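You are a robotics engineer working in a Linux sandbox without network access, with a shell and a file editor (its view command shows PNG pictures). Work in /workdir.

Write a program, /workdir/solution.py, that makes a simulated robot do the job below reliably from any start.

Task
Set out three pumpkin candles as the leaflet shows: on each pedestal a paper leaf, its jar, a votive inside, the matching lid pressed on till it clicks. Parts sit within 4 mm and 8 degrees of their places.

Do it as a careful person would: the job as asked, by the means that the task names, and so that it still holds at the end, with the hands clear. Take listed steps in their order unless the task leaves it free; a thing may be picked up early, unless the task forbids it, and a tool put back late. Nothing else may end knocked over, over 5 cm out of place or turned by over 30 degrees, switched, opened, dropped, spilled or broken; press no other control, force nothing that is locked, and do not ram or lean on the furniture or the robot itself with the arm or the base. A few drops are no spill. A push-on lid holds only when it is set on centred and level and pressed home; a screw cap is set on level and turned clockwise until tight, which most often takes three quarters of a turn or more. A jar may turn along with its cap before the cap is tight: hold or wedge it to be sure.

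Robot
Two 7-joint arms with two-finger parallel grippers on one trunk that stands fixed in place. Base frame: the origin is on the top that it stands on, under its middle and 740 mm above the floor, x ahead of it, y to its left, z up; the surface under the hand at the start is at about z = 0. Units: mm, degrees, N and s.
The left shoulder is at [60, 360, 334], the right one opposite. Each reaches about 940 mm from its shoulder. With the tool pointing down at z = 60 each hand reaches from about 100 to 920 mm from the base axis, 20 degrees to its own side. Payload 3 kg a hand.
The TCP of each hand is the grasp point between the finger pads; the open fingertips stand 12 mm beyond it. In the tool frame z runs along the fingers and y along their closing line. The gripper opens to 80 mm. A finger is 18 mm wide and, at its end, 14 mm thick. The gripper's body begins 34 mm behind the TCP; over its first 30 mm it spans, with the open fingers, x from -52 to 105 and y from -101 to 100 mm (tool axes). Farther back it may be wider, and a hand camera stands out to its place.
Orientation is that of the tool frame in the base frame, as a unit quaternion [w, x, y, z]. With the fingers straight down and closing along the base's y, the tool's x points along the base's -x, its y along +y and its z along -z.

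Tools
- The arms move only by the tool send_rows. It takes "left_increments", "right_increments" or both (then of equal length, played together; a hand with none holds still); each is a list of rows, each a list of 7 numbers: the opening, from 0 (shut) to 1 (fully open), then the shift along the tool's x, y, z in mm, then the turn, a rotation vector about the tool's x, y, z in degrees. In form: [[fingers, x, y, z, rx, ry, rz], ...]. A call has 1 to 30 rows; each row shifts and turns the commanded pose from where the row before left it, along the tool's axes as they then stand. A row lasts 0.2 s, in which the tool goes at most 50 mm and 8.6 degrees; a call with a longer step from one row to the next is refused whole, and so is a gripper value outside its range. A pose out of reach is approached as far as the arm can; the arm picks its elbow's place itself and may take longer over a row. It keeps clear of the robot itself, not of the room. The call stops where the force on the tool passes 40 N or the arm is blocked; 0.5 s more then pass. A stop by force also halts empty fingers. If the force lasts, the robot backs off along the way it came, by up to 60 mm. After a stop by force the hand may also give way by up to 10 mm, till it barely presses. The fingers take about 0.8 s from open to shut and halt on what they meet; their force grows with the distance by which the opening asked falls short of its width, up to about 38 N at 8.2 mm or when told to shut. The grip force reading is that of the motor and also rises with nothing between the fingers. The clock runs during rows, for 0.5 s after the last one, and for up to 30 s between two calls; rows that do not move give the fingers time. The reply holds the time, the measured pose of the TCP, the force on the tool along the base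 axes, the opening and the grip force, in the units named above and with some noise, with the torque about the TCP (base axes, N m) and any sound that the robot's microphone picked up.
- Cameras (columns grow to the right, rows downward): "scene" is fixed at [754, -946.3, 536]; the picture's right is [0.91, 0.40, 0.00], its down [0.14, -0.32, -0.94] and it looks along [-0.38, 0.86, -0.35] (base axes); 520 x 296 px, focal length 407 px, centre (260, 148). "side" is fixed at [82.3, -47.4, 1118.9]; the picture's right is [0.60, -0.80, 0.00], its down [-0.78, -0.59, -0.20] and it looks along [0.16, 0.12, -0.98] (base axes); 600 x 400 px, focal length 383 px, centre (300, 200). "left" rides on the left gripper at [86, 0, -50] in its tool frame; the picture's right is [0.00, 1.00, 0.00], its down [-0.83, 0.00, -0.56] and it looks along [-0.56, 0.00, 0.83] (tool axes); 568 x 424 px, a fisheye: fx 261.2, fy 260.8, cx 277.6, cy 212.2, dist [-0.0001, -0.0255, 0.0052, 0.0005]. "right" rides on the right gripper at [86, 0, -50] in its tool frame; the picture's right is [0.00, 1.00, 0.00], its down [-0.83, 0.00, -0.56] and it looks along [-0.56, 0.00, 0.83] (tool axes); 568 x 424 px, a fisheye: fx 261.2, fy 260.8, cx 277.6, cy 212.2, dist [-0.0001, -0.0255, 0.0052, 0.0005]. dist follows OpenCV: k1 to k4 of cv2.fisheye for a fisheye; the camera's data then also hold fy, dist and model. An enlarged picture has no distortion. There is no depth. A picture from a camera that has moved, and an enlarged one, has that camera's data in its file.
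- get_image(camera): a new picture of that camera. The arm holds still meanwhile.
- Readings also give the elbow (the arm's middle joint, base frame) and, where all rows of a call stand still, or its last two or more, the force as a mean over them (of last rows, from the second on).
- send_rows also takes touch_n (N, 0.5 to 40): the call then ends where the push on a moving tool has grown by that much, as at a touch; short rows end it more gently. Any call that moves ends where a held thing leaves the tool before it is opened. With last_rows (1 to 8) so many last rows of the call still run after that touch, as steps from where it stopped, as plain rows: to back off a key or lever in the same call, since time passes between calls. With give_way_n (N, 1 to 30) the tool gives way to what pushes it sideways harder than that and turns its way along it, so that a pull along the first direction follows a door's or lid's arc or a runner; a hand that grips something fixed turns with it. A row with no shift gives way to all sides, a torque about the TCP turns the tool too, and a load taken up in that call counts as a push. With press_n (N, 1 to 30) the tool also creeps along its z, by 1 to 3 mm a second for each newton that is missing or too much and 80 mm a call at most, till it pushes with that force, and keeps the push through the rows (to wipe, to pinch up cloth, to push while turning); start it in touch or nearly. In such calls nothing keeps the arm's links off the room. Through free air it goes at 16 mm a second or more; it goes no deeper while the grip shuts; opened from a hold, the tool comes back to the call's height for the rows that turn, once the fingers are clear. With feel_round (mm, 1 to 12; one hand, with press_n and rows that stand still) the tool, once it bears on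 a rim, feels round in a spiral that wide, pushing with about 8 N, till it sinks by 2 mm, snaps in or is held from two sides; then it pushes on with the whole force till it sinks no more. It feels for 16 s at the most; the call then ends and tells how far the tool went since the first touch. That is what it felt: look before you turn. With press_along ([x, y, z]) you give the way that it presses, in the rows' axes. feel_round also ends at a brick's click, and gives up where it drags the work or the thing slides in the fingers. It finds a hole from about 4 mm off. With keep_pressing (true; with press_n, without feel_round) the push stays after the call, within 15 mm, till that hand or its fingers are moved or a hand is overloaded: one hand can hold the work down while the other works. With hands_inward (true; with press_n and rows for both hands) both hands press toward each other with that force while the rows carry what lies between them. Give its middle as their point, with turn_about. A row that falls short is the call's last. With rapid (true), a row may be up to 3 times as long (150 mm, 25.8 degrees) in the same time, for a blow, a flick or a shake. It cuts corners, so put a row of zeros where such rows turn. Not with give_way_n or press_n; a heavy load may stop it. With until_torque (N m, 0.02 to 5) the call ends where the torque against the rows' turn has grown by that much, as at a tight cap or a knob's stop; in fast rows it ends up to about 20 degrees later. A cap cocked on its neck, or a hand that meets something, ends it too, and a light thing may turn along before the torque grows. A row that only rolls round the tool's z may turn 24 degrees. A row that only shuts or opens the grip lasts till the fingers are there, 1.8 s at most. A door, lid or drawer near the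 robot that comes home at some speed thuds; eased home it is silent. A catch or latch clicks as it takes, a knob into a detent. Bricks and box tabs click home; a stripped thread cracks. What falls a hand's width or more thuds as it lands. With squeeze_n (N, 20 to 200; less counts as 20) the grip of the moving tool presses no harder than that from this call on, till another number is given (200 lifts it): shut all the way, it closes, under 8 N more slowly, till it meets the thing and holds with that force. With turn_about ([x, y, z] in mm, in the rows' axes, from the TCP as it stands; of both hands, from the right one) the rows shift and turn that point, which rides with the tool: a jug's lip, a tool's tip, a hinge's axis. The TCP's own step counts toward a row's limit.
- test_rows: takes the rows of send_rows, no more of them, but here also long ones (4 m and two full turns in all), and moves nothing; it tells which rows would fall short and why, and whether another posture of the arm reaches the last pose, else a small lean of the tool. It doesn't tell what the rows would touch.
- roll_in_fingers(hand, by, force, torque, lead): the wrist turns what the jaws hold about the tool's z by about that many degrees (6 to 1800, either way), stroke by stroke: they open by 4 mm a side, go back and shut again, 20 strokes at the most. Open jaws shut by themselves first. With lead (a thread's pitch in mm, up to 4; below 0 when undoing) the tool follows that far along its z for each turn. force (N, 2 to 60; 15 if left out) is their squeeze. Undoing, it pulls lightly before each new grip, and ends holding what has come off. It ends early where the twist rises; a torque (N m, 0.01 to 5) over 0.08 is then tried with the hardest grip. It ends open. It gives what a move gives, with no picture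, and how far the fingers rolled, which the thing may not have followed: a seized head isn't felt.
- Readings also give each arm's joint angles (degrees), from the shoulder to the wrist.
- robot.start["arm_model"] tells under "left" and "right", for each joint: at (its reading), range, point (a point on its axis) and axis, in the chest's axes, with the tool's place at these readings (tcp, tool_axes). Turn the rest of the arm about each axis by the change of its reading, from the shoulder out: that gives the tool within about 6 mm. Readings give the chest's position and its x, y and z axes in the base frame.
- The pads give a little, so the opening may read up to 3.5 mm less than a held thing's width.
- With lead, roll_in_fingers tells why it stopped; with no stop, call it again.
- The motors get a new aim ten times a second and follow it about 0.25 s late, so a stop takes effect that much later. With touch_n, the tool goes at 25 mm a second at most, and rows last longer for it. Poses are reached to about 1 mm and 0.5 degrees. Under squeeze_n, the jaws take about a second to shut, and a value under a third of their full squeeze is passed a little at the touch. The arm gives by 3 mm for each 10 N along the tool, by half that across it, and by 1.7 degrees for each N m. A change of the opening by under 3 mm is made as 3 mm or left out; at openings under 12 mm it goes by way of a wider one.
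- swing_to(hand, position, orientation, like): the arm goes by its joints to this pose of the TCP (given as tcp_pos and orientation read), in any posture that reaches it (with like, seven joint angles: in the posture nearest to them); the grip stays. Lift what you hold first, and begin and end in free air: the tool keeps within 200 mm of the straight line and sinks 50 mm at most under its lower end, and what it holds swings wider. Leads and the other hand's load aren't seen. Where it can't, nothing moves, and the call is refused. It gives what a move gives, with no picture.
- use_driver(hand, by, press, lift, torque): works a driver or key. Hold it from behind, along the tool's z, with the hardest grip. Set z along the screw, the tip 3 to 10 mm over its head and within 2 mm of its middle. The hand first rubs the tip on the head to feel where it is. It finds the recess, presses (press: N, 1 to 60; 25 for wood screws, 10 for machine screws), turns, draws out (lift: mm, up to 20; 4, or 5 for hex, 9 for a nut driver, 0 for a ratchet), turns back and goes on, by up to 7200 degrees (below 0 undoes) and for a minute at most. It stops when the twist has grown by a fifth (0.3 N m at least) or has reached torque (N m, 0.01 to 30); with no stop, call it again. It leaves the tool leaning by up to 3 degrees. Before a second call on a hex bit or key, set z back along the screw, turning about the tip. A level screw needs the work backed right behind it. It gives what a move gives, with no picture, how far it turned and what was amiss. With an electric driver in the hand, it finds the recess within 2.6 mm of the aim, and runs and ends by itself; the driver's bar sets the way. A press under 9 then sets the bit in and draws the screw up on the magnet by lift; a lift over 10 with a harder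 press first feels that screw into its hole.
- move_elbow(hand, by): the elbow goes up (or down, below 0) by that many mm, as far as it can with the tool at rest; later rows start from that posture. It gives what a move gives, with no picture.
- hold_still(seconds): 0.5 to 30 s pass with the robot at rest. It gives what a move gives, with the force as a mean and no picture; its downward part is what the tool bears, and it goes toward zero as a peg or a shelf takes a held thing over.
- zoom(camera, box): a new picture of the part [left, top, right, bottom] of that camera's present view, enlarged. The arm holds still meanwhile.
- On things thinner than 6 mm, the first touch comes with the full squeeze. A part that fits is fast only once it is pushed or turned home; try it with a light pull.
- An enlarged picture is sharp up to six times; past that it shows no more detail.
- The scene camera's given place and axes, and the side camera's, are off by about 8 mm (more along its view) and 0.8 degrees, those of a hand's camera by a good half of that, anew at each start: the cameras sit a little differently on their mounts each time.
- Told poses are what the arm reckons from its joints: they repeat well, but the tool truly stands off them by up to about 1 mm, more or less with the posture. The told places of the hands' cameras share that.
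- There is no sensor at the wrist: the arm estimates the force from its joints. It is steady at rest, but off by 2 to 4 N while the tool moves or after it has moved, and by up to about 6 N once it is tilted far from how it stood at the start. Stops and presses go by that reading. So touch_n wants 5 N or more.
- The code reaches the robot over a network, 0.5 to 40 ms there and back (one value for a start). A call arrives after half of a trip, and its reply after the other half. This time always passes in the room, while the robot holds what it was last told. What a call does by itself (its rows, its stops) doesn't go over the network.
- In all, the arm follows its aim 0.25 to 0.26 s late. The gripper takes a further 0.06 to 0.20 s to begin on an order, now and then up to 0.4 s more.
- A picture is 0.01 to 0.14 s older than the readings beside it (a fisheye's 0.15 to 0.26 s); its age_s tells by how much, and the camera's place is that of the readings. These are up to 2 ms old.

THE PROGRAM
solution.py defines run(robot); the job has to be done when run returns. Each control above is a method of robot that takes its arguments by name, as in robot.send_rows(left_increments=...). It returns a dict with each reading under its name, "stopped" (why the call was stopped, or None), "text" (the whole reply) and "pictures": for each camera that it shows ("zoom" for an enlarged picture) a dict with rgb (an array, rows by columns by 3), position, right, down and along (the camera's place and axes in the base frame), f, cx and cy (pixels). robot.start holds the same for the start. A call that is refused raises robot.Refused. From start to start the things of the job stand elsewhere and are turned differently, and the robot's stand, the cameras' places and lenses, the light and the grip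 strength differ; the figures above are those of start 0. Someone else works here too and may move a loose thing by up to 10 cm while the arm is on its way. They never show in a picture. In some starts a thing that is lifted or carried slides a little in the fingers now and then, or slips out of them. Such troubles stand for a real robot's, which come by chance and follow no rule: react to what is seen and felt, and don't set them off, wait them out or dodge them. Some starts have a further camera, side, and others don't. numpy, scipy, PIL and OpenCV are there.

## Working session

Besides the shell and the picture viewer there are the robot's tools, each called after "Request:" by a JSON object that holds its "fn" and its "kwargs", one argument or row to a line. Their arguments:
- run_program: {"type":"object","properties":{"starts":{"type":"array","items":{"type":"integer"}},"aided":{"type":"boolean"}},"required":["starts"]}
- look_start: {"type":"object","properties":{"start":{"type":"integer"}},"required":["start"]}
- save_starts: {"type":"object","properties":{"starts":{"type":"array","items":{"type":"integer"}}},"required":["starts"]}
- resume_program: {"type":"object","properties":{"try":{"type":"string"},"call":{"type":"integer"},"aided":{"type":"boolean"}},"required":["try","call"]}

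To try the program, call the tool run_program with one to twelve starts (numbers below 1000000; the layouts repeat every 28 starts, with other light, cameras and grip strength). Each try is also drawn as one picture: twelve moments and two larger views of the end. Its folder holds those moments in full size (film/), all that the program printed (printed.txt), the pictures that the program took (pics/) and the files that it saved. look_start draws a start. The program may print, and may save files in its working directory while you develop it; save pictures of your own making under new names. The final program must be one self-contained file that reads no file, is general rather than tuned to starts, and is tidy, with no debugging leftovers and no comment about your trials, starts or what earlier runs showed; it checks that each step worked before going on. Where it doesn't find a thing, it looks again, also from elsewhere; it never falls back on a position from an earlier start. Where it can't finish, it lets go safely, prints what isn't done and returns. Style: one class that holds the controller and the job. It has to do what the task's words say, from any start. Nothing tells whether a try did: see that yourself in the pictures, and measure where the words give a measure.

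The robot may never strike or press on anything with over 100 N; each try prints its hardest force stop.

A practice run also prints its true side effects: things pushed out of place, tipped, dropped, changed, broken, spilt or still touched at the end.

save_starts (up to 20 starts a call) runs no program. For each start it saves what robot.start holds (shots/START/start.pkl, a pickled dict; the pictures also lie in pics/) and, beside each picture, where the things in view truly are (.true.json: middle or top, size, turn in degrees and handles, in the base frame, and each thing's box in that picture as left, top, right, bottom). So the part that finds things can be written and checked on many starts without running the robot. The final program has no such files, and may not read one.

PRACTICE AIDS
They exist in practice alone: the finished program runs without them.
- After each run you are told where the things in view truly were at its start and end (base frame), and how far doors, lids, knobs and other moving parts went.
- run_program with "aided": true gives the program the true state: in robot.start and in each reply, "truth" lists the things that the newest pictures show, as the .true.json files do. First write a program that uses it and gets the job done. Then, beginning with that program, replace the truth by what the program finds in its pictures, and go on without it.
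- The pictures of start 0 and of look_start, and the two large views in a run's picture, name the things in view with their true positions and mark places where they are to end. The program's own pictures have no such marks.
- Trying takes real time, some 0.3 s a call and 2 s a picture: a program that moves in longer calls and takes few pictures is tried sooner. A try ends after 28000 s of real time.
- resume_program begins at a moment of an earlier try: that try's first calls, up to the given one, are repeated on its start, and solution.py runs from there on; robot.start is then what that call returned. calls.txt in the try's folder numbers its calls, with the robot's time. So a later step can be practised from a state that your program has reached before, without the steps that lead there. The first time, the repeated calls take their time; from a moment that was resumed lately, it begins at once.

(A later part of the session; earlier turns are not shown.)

View /workdir/runs/013_start60/film.png

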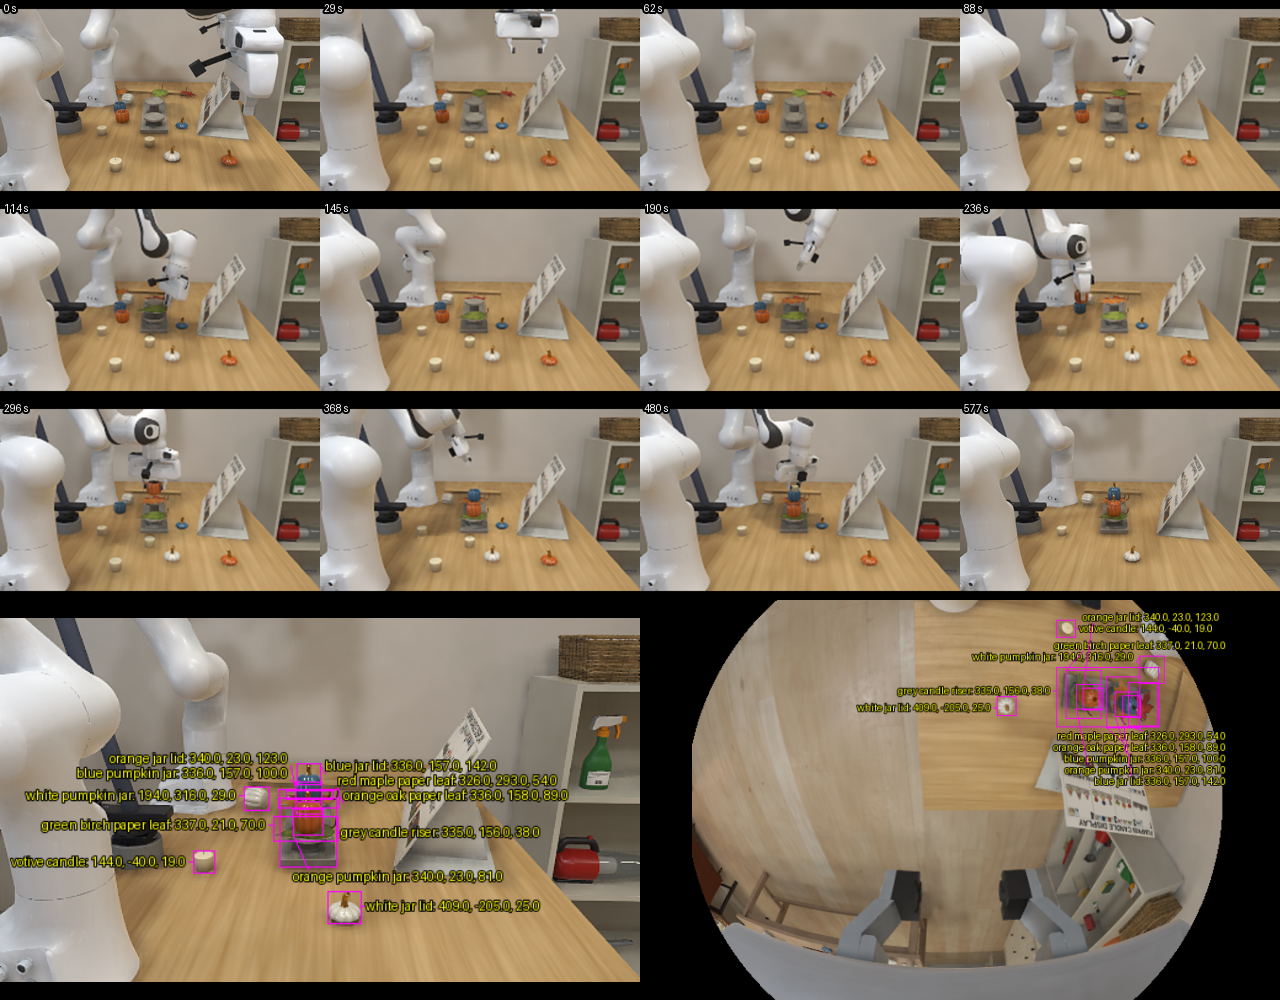

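```bash
cd /workdir && wc -l src/*.py && cat src/a_head.py src/b_vision.py
```

```text
  147 src/a_head.py
  296 src/b_vision.py
  105 src/c_things.py
  232 src/d_arm.py
  650 src/e_job.py
 1430 total
"""Sets out three pumpkin candles on the riser, as the leaflet shows.

Units are mm, degrees and N.  A pose is a 4 x 4 matrix in the base frame.
"""
from types import SimpleNamespace as Record

import cv2
import numpy as np
from numpy.linalg import inv
from scipy.ndimage import gaussian_filter1d
from scipy.sparse.csgraph import dijkstra
from scipy.spatial.distance import cdist
from scipy.spatial.transform import Rotation


# ---------------------------------------------------------------- geometry

X, Y, Z = 0, 1, 2


def shift(x=0.0, y=0.0, z=0.0):
    """The shift, or stack of shifts."""
    offset = np.stack(np.broadcast_arrays(x, y, z), -1)
    pose = np.zeros(offset.shape[:-1] + (4, 4)) + np.eye(4)
    pose[..., :3, 3] = offset
    return pose


def spin(axis, degrees):
    """The turn, or stack of turns, about one axis."""
    angle = np.radians(degrees)
    i, j = (axis + 1) % 3, (axis + 2) % 3
    pose = np.zeros(np.shape(angle) + (4, 4)) + np.eye(4)
    pose[..., i, i] = pose[..., j, j] = np.cos(angle)
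    pose[..., j, i], pose[..., i, j] = np.sin(angle), -np.sin(angle)
    return pose


def apply(pose, points):
    return np.asarray(points, float) @ pose[..., :3, :3].swapaxes(-1, -2) + pose[..., None, :3, 3]


def nudged(pose, step):
    """The pose shifted by step[:3] and turned about its origin by the rotation vector step[3:]."""
    moved = pose.copy()
    moved[:3, 3] += step[:3]
    moved[:3, :3] = Rotation.from_rotvec(step[3:], degrees=True).as_matrix() @ pose[:3, :3]
    return moved


def step_between(start, end):
    """The step that nudges one pose onto another."""
    turn = Rotation.from_matrix(end[..., :3, :3] @ start[..., :3, :3].swapaxes(-1, -2))
    return np.concatenate([end[..., :3, 3] - start[..., :3, 3], turn.as_rotvec(degrees=True)], -1)


def size(vector):
    return np.linalg.norm(vector, axis=-1)


def unit(vector):
    return vector / np.maximum(size(vector), 1e-9)[..., None]


def heading(pose):
    return np.degrees(np.arctan2(pose[1, 0], pose[0, 0]))


def tilt(pose):
    return np.degrees(np.arccos(np.clip(pose[2, 2], -1, 1)))


def nearest(poses, pose):
    """Of some poses, the one that is turned least from this."""
    return poses[size(step_between(poses, pose)[:, 3:]).argmin()]


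def lattice(*axes):
    return np.stack(np.meshgrid(*axes, indexing='ij'), -1).reshape(-1, len(axes)).astype(float)


def ring(radius, z, x=0.0, count=48):
    angle = np.linspace(0, 2 * np.pi, count, endpoint=False)
    return np.column_stack([x + radius * np.cos(angle), radius * np.sin(angle), np.full(count, z)])


def drum(radius, low, high, x=0.0):
    return np.vstack([ring(radius, low, x), ring(radius, high, x)])


def lobed(radius, z, dent):
    """A ring of ten lobes, from crease to crease; the first lobe points along x."""
    angle = np.radians(np.arange(-18, 342, 6))
    swell = radius * (1 - dent * (1 - np.abs(np.cos(5 * angle))))
    return np.column_stack([swell * np.cos(angle), swell * np.sin(angle), np.full(60, z)])


def pumpkin(profile, dent):
    """The ten convex wedges of a pumpkin with this (radius, height) profile."""
    wedge = [lobed(radius, z, dent)[:7] for radius, z in profile] + [[(0, 0, z) for _, z in profile]]
    return list(apply(spin(Z, np.arange(0, 360, 36)), np.vstack(wedge)))


def tube(path):
    """The convex pieces of a stalk along (x, z, radius) stations."""
    path = np.array(path, float)
    lean = np.degrees(np.arctan2(np.gradient(path[:, 0]), np.gradient(path[:, 1])))
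    rings = [apply(shift(x, 0, z) @ spin(Y, a), ring(r, 0, count=12)) for (x, z, r), a in zip(path, lean)]
    return [np.vstack(pair) for pair in zip(rings, rings[1:])]


def block(xs, ys, zs, frame=np.eye(4)):
    """A solid is a box in a frame of its own, its upright edges rounded out by a radius."""
    low, high = np.array([xs, ys, zs], float).T
    return Record(frame=frame @ shift(*(low + high) / 2), half=(high - low) / 2, radius=0.0)


def column(x, y, radius, low, high, frame=np.eye(4)):
    return Record(frame=frame @ shift(x, y, (low + high) / 2), half=np.array([0, 0, (high - low) / 2]),
                  radius=radius)


def placed(solids, pose):
    return [Record(frame=pose @ s.frame, half=s.half, radius=s.radius) for s in solids]


def bulk(solid):
    """Points whose hull is the solid."""
    box = lattice(*[np.unique(np.linspace(-h, h, 7)) for h in solid.half])
    return apply(solid.frame, (box[:, None] + np.unique(ring(solid.radius, 0, count=16), axis=0)).reshape(-1, 3))


def distance(solid, points):
    """Signed distance of points from a solid."""
    def outside(a, b):
        return np.sqrt(np.maximum(a, 0) ** 2 + np.maximum(b, 0) ** 2) + np.minimum(np.maximum(a, b), 0)

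    local = solid.frame[:3, :3].T @ (points.reshape(-1, 3) - solid.frame[:3, 3]).T
    x, y, z = (np.abs(local) - solid.half[:, None]).astype(np.float32)
    return outside(outside(x, y) - solid.radius, z).reshape(points.shape[:-1])


def beads(start, end, radius, count):
    """A row of balls, each (x, y, z, radius)."""
    return np.column_stack([np.linspace(start, end, count), np.full(count, radius)])


# ---------------------------------------------------------------- vision

# Colours as (log red/green, log green/blue), less those of the table top.
PALETTE = [('wood', 0.0, 0.0), ('wood', 0.05, 0.08), ('pale', -0.11, -0.14), ('pale', -0.16, -0.28),
           ('blue', -0.42, -0.48), ('green', -0.25, 0.39), ('red', 0.62, -0.12),
           ('orange', 0.26, 0.34), ('orange', 0.48, 0.45), ('orange', 0.33, 0.08)]
CONTRAST = np.array([2.5, 2.0, 1.0], np.float32)    # what two chromas and brightness count at an edge
CHANCE = 0.35                                       # the share of a wrong outline that meets some edge
STANDING, LOOSE = (10, 10, 0.3, 0.3, 0.3, 20), (20, 20, 6, 10, 10, 20)    # how far a fit may take a thing
TOP = lattice(range(-60, 840, 4), range(-900, 1000, 4), [0]).reshape(225, -1, 3)    # a grid on the table


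def make_view(picture, mount=np.eye(4), table=None):
    """A picture with its camera, which sits off its told place by the mount."""
    told = shift(*picture['position'])
    axes = np.column_stack([picture['right'], picture['down'], picture['along']])
    told[:3, :3] = Rotation.from_matrix(axes).as_matrix()
    red, green, blue = cv2.split(np.log(picture['rgb'].astype(np.float32) + 8))
    return Record(told=told, pose=told @ mount, table=table, shape=red.shape,
                  f=np.array([picture['f'], picture.get('fy', picture['f'])]),
                  centre=np.array([picture['cx'], picture['cy']]) - 0.5,
                  dist=picture['dist'] if picture.get('model') == 'fisheye' else None,
                  pixels=np.dstack([red - green, green - blue, (red + green + blue) / 3]),
                  open=np.ones(red.shape, np.float32))


def project(camera, points):
    seen = (np.asarray(points, float) - camera.pose[:3, 3]) @ camera.pose[:3, :3]
    if camera.dist is None:
        return camera.centre + camera.f * seen[..., :2] / np.maximum(seen[..., 2:], 1)
    angle = np.arctan2(size(seen[..., :2]), seen[..., 2])[..., None]
    bent = angle * np.polyval([*camera.dist[::-1], 1], np.minimum(angle, 1.3) ** 2)
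    return camera.centre + camera.f * unit(seen[..., :2]) * bent


def sample(camera, image, points):
    """What the image holds where a 2-d array of points shows; zero outside it."""
    return cv2.remap(image, project(camera, points).astype(np.float32), None, cv2.INTER_LINEAR)


def blurred(image, pixels):
    return cv2.GaussianBlur(image.astype(np.float32), (0, 0), pixels)


def grown(mask, pixels):
    return cv2.dilate(mask, cv2.getStructuringElement(cv2.MORPH_ELLIPSE, (2 * pixels + 1,) * 2))


def aimed(view, target, radius, scale):
    """A virtual camera at the view's place that looks at a target with scale mm to the pixel."""
    ray = target - view.pose[:3, 3]
    down = unit(np.cross(ray, view.pose[:3, 0]))
    pose = view.pose.copy()
    pose[:3, :3] = np.column_stack([np.cross(down, unit(ray)), down, unit(ray)])
    half = int(radius / scale)
    return Record(pose=pose, f=size(ray) / scale, centre=half, dist=None, shape=(2 * half + 1,) * 2,
                  depth=size(ray), scale=scale)


def screen(camera):
    """The points, at its target's depth, that the pixels of a virtual camera show."""
    rows, columns = camera.shape
    flat = (lattice(range(rows), range(columns))[:, ::-1] - camera.centre) / camera.f
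    return apply(camera.pose, np.column_stack([flat, np.ones(len(flat))]) * camera.depth).reshape(rows, columns, 3)


def polygon(camera, piece, pose):
    """The corners of a piece's outline as (x, y, z, column, row), clockwise in the picture.
    A flat piece is taken as it is listed, any other as convex."""
    points = apply(pose, piece)
    pixels = np.clip(project(camera, points), -2e4, 2e4).astype(np.float32)
    order = cv2.convexHull(pixels, returnPoints=False)[:, 0] if np.ptp(piece[:, 2]) else np.arange(len(piece))
    if cv2.contourArea(pixels[order], oriented=True) < 0:
        order = order[::-1]
    return np.hstack([points, pixels])[order]


def filled(camera, polygons):
    mask = np.zeros(camera.shape, np.uint8)
    for corner_list in polygons:
        cv2.fillPoly(mask, [np.round(corner_list[:, 3:] * 16).astype(np.int32)], 1, shift=4)
    return mask


def hide(view, pieces, pose, degrees):
    """Marks what these pieces cover, and a margin of so many degrees, as not to be used."""
    ahead = [piece[unit(apply(inv(view.pose) @ pose, piece))[:, 2] > 0.15] for piece in pieces]
    mask = filled(view, [polygon(view, piece, pose) for piece in ahead if len(piece) > 2])
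    view.open[grown(mask, int(np.radians(degrees) * view.f[0]) + 1) > 0] = 0


def contour(camera, kind, pose, gap):
    """Points along the visible edges of a thing, about gap pixels apart, with outward normals."""
    from_above = (camera.pose[:3, 3] - pose[:3, 3]) @ pose[:3, 2] > kind.middle[2]
    cover, found = np.zeros(camera.shape, np.uint8), []
    for layer in kind.layers if from_above else kind.layers[::-1]:
        outlines = [polygon(camera, piece, pose) for piece in layer]
        starts = np.vstack(outlines)
        sides = np.vstack([np.roll(outline, -1, 0) for outline in outlines]) - starts
        ends = np.cumsum(size(sides[:, 3:]))
        along = np.arange(gap / 2, ends[-1], gap)
        side = np.searchsorted(ends, along)
        spots = starts[side] + sides[side] * (1 - (ends[side] - along) / size(sides[side, 3:]))[:, None]
        normals = unit(sides[side, 3:])[:, ::-1] * [1, -1]
        mask = filled(camera, outlines)
        u, v = np.clip(np.round(spots[:, 3:] + 1.7 * normals), 0, camera.shape[0] - 1).astype(int).T
        free = (mask[v, u] == 0) & (grown(cover, 2)[v, u] == 0)
        stress = kind.stress if layer is kind.layers[0] else 1
        marks = np.tile([gap * camera.scale * stress, layer is kind.layers[-1]], (len(spots), 1))
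        found.append(np.hstack([spots, normals, marks])[free])
        cover |= mask
    found = np.vstack(found)
    return Record(points=found[:, :3], pixels=found[:, 3:5], normals=found[:, 5:7],
                  lengths=found[:, 7], outer=found[:, 8], cover=cover)


def table_colour(view):
    """The chroma of the table top, from a view over it."""
    chroma = sample(view, blurred(view.pixels, 1), TOP[40:165, 140:350])[..., :2].reshape(-1, 2)
    warm = np.median(chroma[chroma.sum(1) >= np.median(chroma.sum(1))], 0)
    return np.median(chroma[size(chroma - warm) < 0.1], 0)


def colour_map(view, colour):
    """How much each pixel of a view has the colour, from 0 to 1.  The wood's own colour is
    followed across the picture, as the light's sheen pales it."""
    chroma = cv2.resize(view.pixels[..., :2], None, fx=0.5, fy=0.5, interpolation=cv2.INTER_AREA) - view.table
    coarse, sheen, width = chroma[::4, ::4], 0, view.f[0] / 60
    for _ in range(5):
        wood = size(coarse - sheen) < 0.07
        sheen = blurred(coarse * wood[..., None], width) / (blurred(wood, width)[..., None] + 0.02)
    plain = chroma - cv2.resize(sheen, chroma.shape[1::-1])
    misses = [size((plain if name == 'wood' else chroma) - tone) for name, *tone in PALETTE]
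    wanted = np.array([name == colour for name, *_ in PALETTE], np.float32)
    return cv2.resize(wanted[np.argmin(misses, 0)], view.shape[::-1])


def blobs(view, colour, region):
    """Where patches of a colour and of a part's size lie in a region of the table, the clearest first."""
    grid = TOP + [0, 0, 20]
    patch = sample(view, colour_map(view, colour) * view.open, grid)
    peak = blurred(patch, 3 if colour == 'pale' else 6) - 1.6 * blurred(patch, 16)
    found = (peak >= grown(peak, 9)) & (peak > 0.1) & region
    return grid[found][np.argsort(-peak[found])]


def locate(views, kind, poses):
    """Of many poses, that at which a large pale thing covers most pale and is most fringed by wood."""
    score = np.zeros(len(poses))
    for view in views:
        pale = blurred((colour_map(view, 'pale') - 0.5) * view.open, 2)
        for first in range(0, len(poses), 20000):
            batch = slice(first, first + 20000)
            score[batch] += sample(view, pale, apply(poses[batch], kind.inside)).mean(1)
            score[batch] -= sample(view, pale, apply(poses[batch], kind.fringe)).mean(1)
    return poses[score.argmax()]


def match(view, hue, kind, guesses, slack):
    """Slides each guessed pose level across the picture by up to slack mm, to where its edges
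    and its colour agree best.  Returns the poses, the best first."""
    middle = apply(guesses, [kind.middle])[:, 0].mean(0)
    camera = aimed(view, middle, kind.reach * 1.4 + slack, kind.grain)
    stamp = aimed(view, middle, kind.reach * 1.4, kind.grain)
    points = screen(camera)
    blur = max(0.6, 0.5 * size(project(view, points[camera.centre, camera.centre + 1]) - project(view, middle)))
    usable = sample(view, view.open, points) > 0.99
    tint = ((sample(view, blurred(hue, blur), points) - 0.4) * usable).astype(np.float32)
    pixels = sample(view, blurred(view.pixels, blur), points) * CONTRAST
    across, down = (cv2.Sobel(pixels, -1, *order, scale=1 / 8) for order in ((1, 0), (0, 1)))
    inner = grown((~usable).astype(np.uint8), 2) == 0
    edges = []
    for angle in np.arange(8) * np.pi / 8:
        strength = size(across * np.cos(angle) + down * np.sin(angle))
        squarely = (strength ** 2 / ((across ** 2 + down ** 2).sum(-1) + 1e-9)) ** 4
        edges.append(blurred(inner * (squarely * strength / (strength + 0.04) - 0.15), 0.8))
    span = camera.shape[0] - stamp.shape[0] + 1
    scores, poses = [], []
    for guess in guesses:
        line = contour(stamp, kind, guess, 3)
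        stencil = (2.0 * line.cover - grown(line.cover, 4)) * kind.trust * kind.grain ** 2 * 4 / kind.reach
        score = cv2.matchTemplate(tint, stencil.astype(np.float32), cv2.TM_CCORR)
        sectors = np.round(np.arctan2(line.normals[:, 1], line.normals[:, 0]) * 8 / np.pi).astype(int) % 8
        spots = np.clip(np.round(line.pixels), 0, stamp.shape[0] - 1).astype(int)
        for (u, v), sector, length in zip(spots, sectors, line.lengths):
            score += length * edges[sector][v:v + span, u:u + span]
        row, col = np.unravel_index(score.argmax(), score.shape)
        ray = points[row + stamp.centre, col + stamp.centre] - view.pose[:3, 3]
        slide = view.pose[:3, 3] + ray * (middle[2] - view.pose[2, 3]) / ray[2] - middle
        scores.append(score[row, col])
        poses.append(shift(*slide) @ guess)
    return np.array(poses)[np.argsort(scores)[::-1]]


def edge_offsets(view, hue, kind, pose, reach):
    """Searches the picture for the edges of a thing, up to reach mm to either side of where the
    pose puts them."""
    camera = aimed(view, apply(pose, [kind.middle])[0], kind.reach * 1.8, kind.reach / 100)
    line = contour(camera, kind, pose, 4)
    rays = unit(line.points - view.pose[:3, 3])
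    tangents = unit(np.cross(rays, line.normals @ camera.pose[:3, :2].T))
    normals = np.cross(tangents, rays)
    pixel = 1 / np.median(size(project(view, line.points + normals) - project(view, line.points)))
    blur = max(1.1 * pixel, reach / 12)
    steps = np.linspace(-1, 1, 61) * (reach + 2 * blur)
    spacing = steps[1] - steps[0]
    across = line.points[:, None] + steps[:, None] * normals[:, None]
    profile = sum(sample(view, view.pixels, across + side * blur * tangents[:, None]) for side in (-1.5, 0, 1.5)) / 3
    slope = size(gaussian_filter1d(profile * CONTRAST, blur / spacing, axis=1, order=1)) * blur / spacing
    fade = -gaussian_filter1d(sample(view, hue, across), 7, axis=1, order=1, mode='nearest') * 7 / 0.4
    usable = sample(view, view.open, across) > 0.99
    usable = gaussian_filter1d(usable.astype(float), blur / spacing, axis=1) > 0.995
    peaks = (slope >= np.roll(slope, 1, 1)) & (slope >= np.roll(slope, -1, 1)) & usable & (np.abs(steps) <= reach)
    merit = peaks * np.sqrt(slope) * np.exp(-0.5 * (steps / reach) ** 2)
    merit *= 1 + 2 * kind.trust * line.outer[:, None] * np.clip(fade, 0, 1)
    rows, best = np.arange(len(merit)), np.clip(merit.argmax(1), 1, len(steps) - 2)
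    before, top, after = (slope[rows, best + k] for k in (-1, 0, 1))
    between = np.clip(0.5 * (before - after) / np.minimum(before - 2 * top + after, -1e-9), -1, 1)
    return Record(points=line.points, normals=normals, offsets=steps[best] + spacing * between, pixel=pixel,
                  lengths=line.lengths * usable[:, len(steps) // 2], whole=line.lengths.sum(),
                  sure=np.minimum(top / 0.03, 1) ** 2 * (merit.max(1) > 0))


def fit(views, hues, kind, pose, spread, reaches, frame=np.eye(4), mount_spread=(0,) * 6):
    """Fits a thing's pose, and the camera's mount if that is given room, to the edges in the views.
    spread tells how far the pose may stray along and about the axes of frame.  Also tells which
    share of the edges was shown, the quality (the share of those that agree) and the evidence
    (the length of edge that agrees beyond chance)."""
    room = np.maximum(np.concatenate([spread, mount_spread]), 1e-4)
    axes, strayed, mount = frame[:3, :3], np.zeros(12), inv(views[0].told) @ views[0].pose
    for reach in reaches:
        found, slopes = [], []
        for view, hue in zip(views, hues):
            if any(mount_spread):
                view = Record(**{**vars(view), 'pose': view.told @ mount})
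            edges = edge_offsets(view, hue, kind, pose, reach)
            lever = np.radians(np.cross(edges.points - pose[:3, 3], edges.normals))
            swing = np.radians(np.cross(edges.points - view.pose[:3, 3], edges.normals))
            eye = view.pose[:3, :3]
            slopes.append(np.hstack([edges.normals @ axes, lever @ axes, -edges.normals @ eye, -swing @ eye]))
            found.append(np.column_stack([edges.offsets, edges.lengths, edges.lengths / edges.whole, edges.sure,
                                          np.full(len(lever), 0.25 + edges.pixel)]))
        slope = np.vstack(slopes)
        offsets, lengths, weights, sure, noise = np.vstack(found).T
        step = np.zeros(12)
        for share in (0.6, 0.4, 0.25, 0.2):
            scale = np.maximum(share * reach, noise)
            pull = 40 * weights * sure / (scale ** 2 * (1 + ((offsets - slope @ step) / scale) ** 2) ** 2)
            step = np.linalg.solve(slope.T * pull @ slope + np.diag(room ** -2),
                                   slope.T @ (pull * offsets) - strayed / room ** 2)
        strayed += step
        pose = nudged(pose, np.concatenate([axes @ step[:3], axes @ step[3:6]]))
        mount = mount @ nudged(np.eye(4), step[6:])
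    agree = sure * np.exp(-((offsets - slope @ step) / noise) ** 2)
    return Record(kind=kind, pose=pose, mount=mount, shown=weights.sum() / len(views),
                  quality=agree @ weights / (weights.sum() + 1e-3), evidence=(agree - CHANCE) @ lengths)


def stem_side(view, pose):
    """A lid's outline is the same at ten turns: the one at which its stem covers most of what
    is not coloured like its dome, and the stem's cap most gold."""
    camera = aimed(view, apply(pose, [LID.middle])[0], LID.reach * 1.2, 0.4)
    pixels, usable = (sample(view, image, screen(camera)) for image in (view.pixels, view.open))
    stem, dome = LID.layers

    def mask(pieces, turn):
        return usable * filled(camera, [polygon(camera, piece, turn) for piece in pieces])

    cover = mask(dome, pose) > 0
    if not cover.any():
        return pose
    unlike = (pixels - np.median(pixels[cover], 0)) * CONTRAST
    glint = blurred(unlike[..., 2] > 0.3, 1.5) > 0.1
    odd = (np.minimum(size(unlike), 1.0) - 0.45) * cover * ~glint
    gold = np.clip(1.5 - size((pixels[..., :2] - view.table - (0.13, 0.38)) / (0.16, 0.28)), 0, 1) - 0.3
    return max(pose @ JAR.turns, key=lambda turn: (odd * mask(stem, turn) + gold * mask(stem[-1:], turn)).sum())


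def recognise(view, kind, colour, guesses, slack, level=False):
    """The best fit of a thing that lies within slack mm of one of the guessed poses.  A leaf is
    held to the guess's height and slope only if it is known to be level."""
    def refine(pose):
        standing = level or (kind.name != 'leaf' and tilt(pose) < 5)
        return fit([view], [hue], kind, pose, STANDING if standing else LOOSE, kind.reaches)

    hue = colour_map(view, colour)
    best = max(map(refine, match(view, hue, kind, guesses, slack)[:4]), key=lambda found: found.evidence)
    return refine(stem_side(view, best.pose)) if kind is LID else best


def table_edge(view):
    """The y at which the table ends on the left."""
    wood = sample(view, colour_map(view, 'wood'), TOP[55:180]).mean(0)
    return TOP[0, np.argmax(np.cumsum(wood - 0.3)), 1]
```

```bash
cd /workdir && cat src/c_things.py src/d_arm.py
```

```text
# ---------------------------------------------------------------- the things
#
# A kind of thing has, in its own frame (z up, the origin under its middle):
#   layers    pieces whose outlines show in a picture, the topmost first
#   stress    what the first layer's edges count, and trust: what its colour counts
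#   middle, reach, grain    a ball about it, and the size of the detail that tells it
#   reaches   how far each round of a fit looks for its edges
#   solids    what the arm must keep off, and balls: the same while it is carried
#   rests     the ways it may lie on the table, about its middle
#   turns     the turns about z that leave it the same
#   hold      the ways to grip it

DOWN = spin(Y, 180)    # the tool with its fingers down and closing along y
LEANS = (0, 15, -15, 30, -24, 45, -33, 58, -45, 90)


def hold(x, tip, width, squeeze, leans, askew=0.0, behind=0.0):
    """Grips with the fingertips tip mm above the thing's foot, from all sides and at these leans,
    which raise the camera when above zero.  askew is the cost of closing along x instead of y,
    behind that of having the camera on the side of -x."""
    lean, yaw = lattice(leans, range(0, 360, 18)).T
    angle = np.radians(lean)
    grips = shift(x, 0, tip + 12 * np.cos(angle) + 9 * np.abs(np.sin(angle))) @ spin(Z, yaw) @ spin(Y, lean) @ DOWN
    cost = (lean / 30) ** 2 + 0.3 * (lean < 0) + askew * np.sin(np.radians(yaw)) ** 2 + behind * (np.abs(yaw - 180) > 90)
    return Record(grips=grips, lean=lean, yaw=yaw, cost=cost, width=width, squeeze=squeeze,
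                  opening=min(80, width + 28))


FINGERTIPS = np.vstack([hold(x, 1, 0, 0, LEANS[:4]).grips for x in (0, 20, 40)])    # on a leaf's blade


def all_round(pose, step, span=360):
    return spin(Z, np.arange(0, span, step)) @ pose


def leaf(half_outline):
    half = np.reshape(half_outline, (-1, 2))
    outline = np.vstack([half, half[-2:0:-1] * [1, -1]]).astype(np.float32)
    blade = np.column_stack([outline, np.full(len(outline), 0.5)])
    root = half[-1, 0]
    stalk = tube([(root + x, z, 2) for x, z in ((0, 2), (-4, 4), (-6.5, 9), (-8, 17), (-8.6, 26))])
    return Record(name='leaf', layers=[stalk, [blade]], stress=2.0, trust=2.0, middle=(0, 0, 0), reach=75, grain=2.5,
                  reaches=(12, 10, 8, 6, 4, 3, 2, 1.5, 1),
                  solids=[column(-12, 0, 50, -1, 2), column(18, 0, 50, -1, 2), column(root - 6, 0, 8, 0, 29)],
                  balls=lattice((-50, -25, 0, 25, 50), (-35, 0, 35), [0], [16]),
                  rests=all_round(shift(z=8), 12), turns=all_round(np.eye(4), 360),
                  hold=hold(root - 8.2, 10, 3.5, 20, LEANS[:-2], askew=10.0, behind=0.5))


MAPLE = leaf([61.3, 0, 35.4, 11.1, 34.7, 19.4, 6.4, 12.6, 16.7, 27.9, 11.6, 34.2, 16.8, 54.2, -7.3, 40.4, -16.4, 43,
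              -27.5, 23.6, -34.9, 31.1, -56.5, 37.4, -48, 19.1, -49.5, 0])
OAK = leaf([68.3, 0, 67.6, 4.4, 64, 9.6, 60.6, 11, 51, 12.3, 46.3, 15.9, 46.4, 18.8, 51.2, 27.5, 50.9, 30.8, 46, 34.2,
            41.6, 34.2, 38, 32.3, 31.1, 25.6, 27.1, 25.3, 22.4, 29.3, 22.1, 32.2, 24, 43, 22.5, 46.6, 19.8, 47.9,
            14.5, 47.9, 9.5, 45.8, 6.3, 41.1, 3.5, 32.8, 0, 28.9, -5.9, 28.2, -7.8, 30.5, -9.3, 41.3, -11.6, 42.9,
            -14.6, 43, -20, 40.8, -23.2, 37.9, -27, 25.3, -29.3, 20.9, -32.6, 18.4, -34.4, 19.3, -36.7, 24.2,
            -41.5, 27, -46.4, 24.8, -49.3, 20.7, -52, 12.1, -58.7, 4.2, -59.3, 0])
BIRCH = leaf([67, 0, 66, 2, 61, 3.5, 51.5, 10.5, 41, 16.8, 31.5, 25.5, 19, 35.2, 4.6, 43.6, -3, 45.6, -11.5, 47.5,
              -21, 46.6, -28.4, 44.9, -35.3, 41.6, -42.4, 35.5, -49.3, 25.6, -53, 17.5, -54.6, 10, -54.3, 0])
JAR = Record(name='jar', stress=1.0, trust=0.5, middle=(0, 0, 24), reach=36, grain=1.0,
             layers=[[ring(20.6, 47.4)], [lobed(27, 47.4, 0.09)],
                     pumpkin([(21.2, 0.3), (23.7, 3), (27, 8), (29.1, 16), (29.7, 26), (29.3, 36), (27.5, 43),
                              (27, 47.4)], 0.09)],
             reaches=(4, 3, 2, 1.5, 1),
             solids=[column(0, 0, 32, 0, 48)], balls=np.array([(0, 0, 24, 35.0)]),
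             rests=np.vstack([all_round(np.eye(4), 9, 36),
                              all_round(shift(-24, 0, 27) @ spin(Y, 87) @ spin(Z, 18), 10)]),
             turns=all_round(np.eye(4), 36), hold=hold(0, 20, 57.5, 20, LEANS))
VOTIVE = Record(name='votive', stress=2.5, trust=0.5, middle=(0, 0, 15), reach=24, grain=0.8,
                layers=[[drum(1, 30, 38)], [np.vstack([ring(17.3, 30), ring(18.25, 29)])],
                        [np.vstack([drum(18.25, 1, 29), ring(17.3, 0)])]],
                reaches=(4, 3, 2, 1.5, 1),
                solids=[column(0, 0, 21, 0, 38)], balls=np.array([(0, 0, 18, 21.0)]),
                rests=np.vstack([all_round(np.eye(4), 360), all_round(shift(-15, 0, 18.3) @ spin(Y, 90), 10)]),
                turns=all_round(np.eye(4), 18), hold=hold(0, 19.5, 36, 20, LEANS))
LID = Record(name='lid', stress=2.5, trust=0.5, middle=(0, 0, 20), reach=32, grain=0.9,
             layers=[tube([(0, 22, 6.3), (0, 31.5, 4.85), (2.1, 40.7, 4.9), (5.9, 45.6, 4.8)]),
                     pumpkin([(25.7, 7.1), (26.4, 8.5), (25.5, 13.8), (23.7, 16.7), (19.9, 20), (13.6, 22.2)], 0.07)
                     + [drum(19, 0, 7)]],
             reaches=(4, 3, 2, 1.5, 1),
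             solids=[column(0, 0, 29, 0, 22), column(2, 0, 11, 22, 51)], balls=np.array([(0, 0, 18, 29.0)]),
             rests=all_round(np.eye(4), 12), turns=all_round(np.eye(4), 360),
             hold=hold(0, 24.5, 8.6, 200, LEANS, askew=15.0))

# The leaflet's plan, by pedestal: its place along the riser and its height, the leaf with its
# colour, its turn and how far its middle lies beyond the pedestal's, and the jar's colour.
PLAN = [Record(x=-135, top=40, leaf=MAPLE, leaf_colour='red', turn=-105, beyond=3.0, colour='pale'),
        Record(x=135, top=56, leaf=BIRCH, leaf_colour='green', turn=-70, beyond=3.7, colour='orange'),
        Record(x=0, top=75, leaf=OAK, leaf_colour='orange', turn=-80, beyond=1.7, colour='blue')]

# The two large things are found by points that lie inside them and in a fringe about them.
RISER = Record(name='riser', stress=1.0, trust=0.5, middle=(0, 0, 30), reach=200, grain=3.0,
               layers=[[drum(42, p.top - 8, p.top, p.x) for p in PLAN], [lattice((-185, 185), (-55, 55), (0, 18))]],
               solids=[block((-188, 188), (-58, 58), (0, 19))] + [column(p.x, 0, 44, 0, p.top) for p in PLAN],
               inside=lattice(np.linspace(-165, 165, 7), (-38, 0, 38), [20]),
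               fringe=np.vstack([lattice(np.linspace(-165, 165, 7), (-78, 78), [10]),
                                 lattice((-212, 212), (-35, -12, 12, 35), [10])]))
SHEET = shift(y=-96.5) @ spin(X, -33)
LEAFLET = Record(name='leaflet', stress=1.0, trust=2.0, middle=(0, -10, 130), reach=260,
                 layers=[[apply(SHEET, lattice((-210, 210), [0], (0, 313)))]],
                 solids=[block((-224, 224), (-15, 170), (-10, 326), SHEET)],
                 inside=apply(SHEET, lattice(np.linspace(-190, 190, 7), [0], (18, 70, 130))),
                 fringe=np.vstack([lattice(np.linspace(-190, 190, 7), [-118], [0]),
                                   apply(SHEET, lattice((-235, 235), [0], (15, 50, 90)))]))


# ---------------------------------------------------------------- the arms

LINKS = [(0, 0, 0), (0, 0, 0), (0, 0, 0), (82.5, 0, 316), (-82.5, 0, 384), (0, 0, 0), (-88, 0, 207)]
LOWEST = np.array([-157, -92, -157, 14, -157, -26, -202])    # joint angles that are used
HIGHEST = np.array([157, 92, 157, 169, 157, 135, 112])
AT_EASE = np.array([0, 0, 0, 130, 0, 50, -45])
LEEWAY = np.array([130, 90, 90, 90, 80, 90, 140])
PARKED = np.array([0, -35, 0, 100, 0, 115, 0.0])
SURVEYING = np.array([4, -14, 3, 104, 4, 114, 7.0])

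# Balls (x, y, z, radius) that cover the arm, by the joint whose frame carries them.
UPPER_ARM = {1: np.vstack([beads((0, -70, 0), (0, 70, 0), 62, 3), beads((0, 0, 70), (0, 0, 230), 62, 3)])}
FOREARM = {3: np.vstack([beads((0, -52, 0), (0, 52, 0), 62, 2), beads((-50, 0, 30), (-82, 0, 160), 64, 3)]),
           4: np.vstack([beads((0, 50, -160), (0, 92, -50), 42, 3), [(0, 75, 0, 56)]]),
           5: beads((0, -5, 0), (-88, 0, 0), 56, 3)}
PALM = np.vstack([lattice((-13, 13), np.linspace(-84, 84, 8), [-51], [18.5]), beads((0, -70, -75), (0, 70, -75), 33, 5),
                  [(-36, 0, -60, 20), (-36, 0, -82, 20), (87, 0, -52, 24), (55, 0, -75, 22)],
                  beads((0, 0, -230), (0, 0, -125), 48, 3), np.column_stack([ring(55, -120, count=4), [32] * 4])])
SHYNESS = np.repeat([10, 5, -14, 0], [21, 2, 2, 13])    # how much more each ball of the hand shuns the arms' bases

# What does not move: the table, the post of the robot's head, and each arm's base below its shoulder.
TABLE = block((-2000, 2000), (-2000, 2000), (-500, 0))
POLE = shift(0, 0, 110) @ spin(Y, -16)
POST = [column(0, 0, 51, 0, 86), block((-112, 71), (-31, 31), (84, 113)), column(0, 0, 25, 0, 620, POLE)]
BASE = [column(0, 0, 73, -334, -290), column(0, 0, 69, -290, -240), column(0, 0, 64, -240, 0),
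        block((-160, 2), (-96, 96), (-334, -320)), block((-160, 0), (-70, 70), (-334, -240))]


def hand_balls(opening):
    fingers = [(0, side * (opening / 2 + out), z, radius)
               for side in (-1, 1) for out, z, radius in ((6, 3, 9), (7, -8, 10), (14, -22, 15))]
    return np.vstack([PALM, fingers])


def hand_pieces(opening):
    """Convex pieces of the hand that its own camera sees."""
    inner = opening / 2
    finger = [lattice((-9, 9), (inner, inner + 14), (-10, 12)), lattice((-11, 11), (inner, inner + 28), (-36, -10))]
    body = [lattice((-50, 31), (y, y + 17), (-50, -34)) for y in range(-102, 102, 17)]
    return finger + [piece * [1, -1, 1] for piece in finger] + body


def joint_frames(arm, joints):
    """The frames of the seven joints, of which the last is the tool's."""
    frames = [arm.shoulder]
    for j, link in enumerate(LINKS):
        turn = spin(Y, joints[..., j]) if j % 2 else spin(Z, arm.sign * joints[..., j])
        frames.append(frames[-1] @ shift(*link) @ turn)
    return np.stack(frames[1:], -3)


def tool_pose(arm, joints):
    return joint_frames(arm, joints)[..., -1, :, :]


def carried(pose, balls):
    centres = apply(pose, balls[:, :3])
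    return np.concatenate([centres, np.broadcast_to(balls[:, 3:], centres.shape[:-1] + (1,))], -1)


def link_balls(frames, links):
    return np.concatenate([carried(frames[..., j, :, :], balls) for j, balls in links.items()], -2)


def gaps(balls, solids):
    """How far each set of balls stays from each solid."""
    low, high = (extreme(balls[..., :3].reshape(-1, 3), 0) for extreme in (np.min, np.max))
    found = np.full(balls.shape[:-2] + (len(solids),), 100.0)
    for k, solid in enumerate(solids):
        extent = np.abs(solid.frame[:3, :3]) @ solid.half + solid.radius + 95
        if np.all(solid.frame[:3, 3] + extent > low) and np.all(solid.frame[:3, 3] - extent < high):
            found[..., k] = (distance(solid, balls[..., :3]) - balls[..., 3]).min(-1)
    return found


def own_gaps(arm, frames, hand):
    """How far the hand's balls stay from where the robot stops short of itself: about the upper
    arm and about the two bases."""
    upper = link_balls(frames, UPPER_ARM)[..., None, :, :]
    from_arm = (size(hand[..., None, :3] - upper[..., :3]) - hand[..., None, 3] - upper[..., 3] - 20).min((-1, -2))
    x, y, z, radius = np.moveaxis(hand[..., :len(SHYNESS), :], -1, 0)
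    from_base = np.hypot(x - arm.shoulder[0, 3], np.abs(y) - abs(arm.shoulder[1, 3])) - radius - SHYNESS
    return np.stack([from_arm, 3 * (from_base - np.interp(z, (0, 140), (110, 86))).min(-1)], -1)


def crowding(gap):
    """The cost of passing things closely; endless where one is touched."""
    return np.where(gap.min(-1) < 0, np.inf, 3 * (np.maximum(1 - gap / 18, 0) ** 2).sum(-1))


def strain(joints):
    """The cost of a posture; endless beyond the joints' limits."""
    margin = np.minimum(joints - LOWEST, HIGHEST - joints)
    cost = (((joints - AT_EASE) / LEEWAY) ** 2 + np.maximum(1 - margin / 15, 0) ** 2).sum(-1)
    return np.where(margin.min(-1) >= 0, cost, np.inf)


def postures(arm, poses, count=6):
    """For each tool pose, the easiest few of its unlike postures.  The last joint is tried
    through its range; the others follow from it."""
    roll = np.arange(-201.0, 111.0, 2.0)
    flange = (inv(arm.shoulder) @ poses)[:, None] @ spin(Z, -arm.sign * roll) @ inv(shift(*LINKS[6]))
    wrist = flange[..., :3, 3]
    upper, fore = size(LINKS[3]), size(LINKS[4])
    straight = np.arctan2(LINKS[3][0], LINKS[3][2]) - np.arctan2(LINKS[4][0], LINKS[4][2])
    with np.errstate(invalid='ignore', divide='ignore'):
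        elbow = np.degrees(straight + np.arccos((size(wrist) ** 2 - upper ** 2 - fore ** 2) / (2 * upper * fore)))
        in_forearm = spin(Y, -elbow)[..., :3, :3] @ LINKS[3] + LINKS[4]
        x, y, z = np.einsum('...ji,...j->i...', flange[..., :3, :3], wrist)
        bend = -np.arctan2(x, z) + np.multiply.outer([1, -1], np.arccos(in_forearm[..., 2] / np.hypot(x, z)))
        twist = np.arctan2(-y / in_forearm[..., 0], (x * np.cos(bend) + z * np.sin(bend)) / in_forearm[..., 0])
    bend, twist = (np.degrees(bend) + 90) % 360 - 90, np.degrees(twist)
    turn = flange @ spin(Y, -bend) @ spin(Z, -twist) @ spin(Y, -elbow)
    side = np.array([1, -1])[:, None, None, None]
    pan = np.degrees(np.arctan2(side * turn[..., 1, 2], side * turn[..., 0, 2]))
    lean = side * np.degrees(np.arccos(np.clip(turn[..., 2, 2], -1, 1)))
    swivel = np.degrees(np.arctan2(side * turn[..., 2, 1], -side * turn[..., 2, 0]))
    joints = np.stack(np.broadcast_arrays(arm.sign * pan, lean, arm.sign * swivel, elbow, arm.sign * twist, bend, roll), -1)
    groups = joints.reshape(2, 2, len(poses), 26, 6, 7).transpose(2, 1, 3, 0, 4, 5).reshape(len(poses), 52, 12, 7)
    leaders = np.take_along_axis(groups, strain(groups).argmin(-1)[..., None, None], 2)[:, :, 0]
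    return np.take_along_axis(leaders, strain(leaders).argsort(1)[:, :count, None], 1)


def follow(arm, joints, ways):
    """The postures that the arm passes through as its tool goes along each way of poses, and
    whether it does so smoothly."""
    passed, smooth = [], np.ones(len(joints), bool)
    signs, scale = np.where(np.arange(7) % 2, 1, arm.sign), np.array([1, 1, 1, 5, 5, 5])
    for poses in ways.swapaxes(0, 1):
        before = joints
        for attempt in range(4):
            frames = joint_frames(arm, joints)
            error = step_between(frames[:, -1], poses) * scale
            if attempt == 0:
                length = size(error)
            axes = np.stack([frames[:, j, :3, Y if j % 2 else Z] for j in range(7)], 1) * signs[:, None]
            levers = np.radians(np.cross(axes, frames[:, -1:, :3, 3] - frames[:, :, :3, 3]))
            slope = np.concatenate([levers, axes], -1) * scale
            push = np.linalg.solve(slope.swapaxes(1, 2) @ slope + 0.01 * np.eye(6), error[..., None])
            joints = joints + np.clip((slope @ push)[..., 0], -20, 20)
        smooth &= (size(error) < 0.5) & (np.abs(joints - before).max(1) < 1 + 0.6 * length)
        passed.append(joints)
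    return np.stack(passed, 1), smooth


def assess(arm, ways, opening, solids, load=None):
    """What it costs to go along each way of tool poses, and from which posture.  load gives the
    balls of what is carried along each way; they may stay as near to things as they are at its
    end."""
    cost, begin = np.full(len(ways), np.inf), np.zeros((len(ways), 7))
    hand = carried(ways, hand_balls(opening))
    gap = gaps(hand, solids).min(1)
    if load is not None:
        passing = gaps(load, solids)
        gap = np.minimum(gap, passing[:, :3].min(1) + np.maximum(8 - passing[:, -1], 0))
    live = np.flatnonzero(np.isfinite(crowding(gap)))
    if not len(live):
        return cost, begin
    starts = postures(arm, ways[live, 0])
    rows, columns = np.nonzero(np.isfinite(strain(starts)))
    if not len(rows):
        return cost, begin
    passed, smooth = follow(arm, starts[rows, columns], ways[live[rows]])
    frames = joint_frames(arm, passed[:, ::2])
    forearm = gaps(link_balls(frames, FOREARM), solids).min(1) - 5
    gap = np.hstack([np.minimum(gap[live[rows]], forearm), own_gaps(arm, frames, hand[live[rows], ::2]).min(1)])
    costs = np.full(starts.shape[:2], np.inf)
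    costs[rows, columns] = np.where(smooth, crowding(gap) + strain(passed).max(1), np.inf)
    cost[live], begin[live] = costs.min(1), np.nan_to_num(starts[np.arange(len(live)), costs.argmin(1)])
    return cost, begin


def approach(contact):
    """The way to each tool pose of contact: from where the hand hovers along its fingers, then down."""
    raised = shift(z=30) @ contact
    return np.stack([raised @ shift(z=-60), raised @ shift(z=-30), raised, shift(z=15) @ contact, contact], -3)


def lookouts(target, distance, leans):
    """Tool poses, from all sides, at which the hand's camera sees a target from this distance."""
    lean, yaw = lattice(leans, range(0, 360, 30)).T
    return shift(*target) @ spin(Z, yaw) @ spin(Y, lean) @ DOWN @ shift(0.56 * distance - 86, 0, 50 - 0.83 * distance)


def route(arm, start, goal, balls, solids, random):
    """Postures between which the joints can go straight while the tool's balls and the arm keep
    clear.  The clearance asked for grows with the distance from both ends."""
    def clearance(joints):
        frames = joint_frames(arm, joints)
        hand = carried(frames[:, -1], balls)
        gap = np.minimum(gaps(hand, solids), gaps(link_balls(frames, FOREARM), solids))
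        return np.hstack([gap, own_gaps(arm, frames, hand)]), frames[:, -1, :3, 3]

    end_gaps, end_places = clearance(np.array([start, goal]))

    def clear(joints):
        gap, places = clearance(joints)
        ramps = end_gaps[:, None] - 2 + 0.12 * cdist(end_places, places)[..., None]
        return (gap >= np.minimum(ramps.min(0), room)).all(1)

    nodes, blocked, passable = np.array([start, goal]), set(), set()
    for extra, room in ((0, 25), (12, 25), (40, 25), (80, 15), (80, 8), (160, 4)):
        blocked = blocked if room == 25 else set()
        lifts = random.uniform((-40, -100, 0), (200, 100, 260), (extra + 6, 3))
        lifts[:6] = lattice([0], [0], (50, 50, 120, 120, 220, 220))
        ends = nodes[np.arange(len(lifts)) % 2]
        ways = shift(*(lifts[:, None] * np.linspace(0.25, 1, 4)[:, None]).transpose(2, 0, 1)) @ tool_pose(arm, ends)[:, None]
        blend = random.dirichlet([1, 1, 0.7], 2 * extra) @ [start, goal, PARKED]
        fresh = np.vstack([follow(arm, ends, ways)[0][:, -1], blend + random.normal(0, 15, blend.shape)])
        nodes = np.vstack([nodes, fresh[np.isfinite(strain(fresh)) & clear(fresh)]])
        lengths = cdist(nodes, nodes, w=[1, 1, 0.6, 1, 0.3, 0.3, 0.1]) + 15
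        for _ in range(250):
            for a, b in blocked:
                lengths[a, b] = lengths[b, a] = np.inf
            parents = dijkstra(lengths, indices=1, return_predecessors=True)[1]
            if parents[0] < 0:
                break
            path = [0]
            while path[-1] != 1:
                path.append(parents[path[-1]])
            for a, b in zip(path, path[1:]):
                if (a, b) not in passable:
                    steps = int(np.abs(nodes[a] - nodes[b]).max() / 1.5) + 2
                    if not clear(np.linspace(nodes[a], nodes[b], steps)).all():
                        blocked.add((a, b))
                        break
                    passable.add((a, b))
            else:
                return nodes[path]
    raise RuntimeError('no clear route')
```

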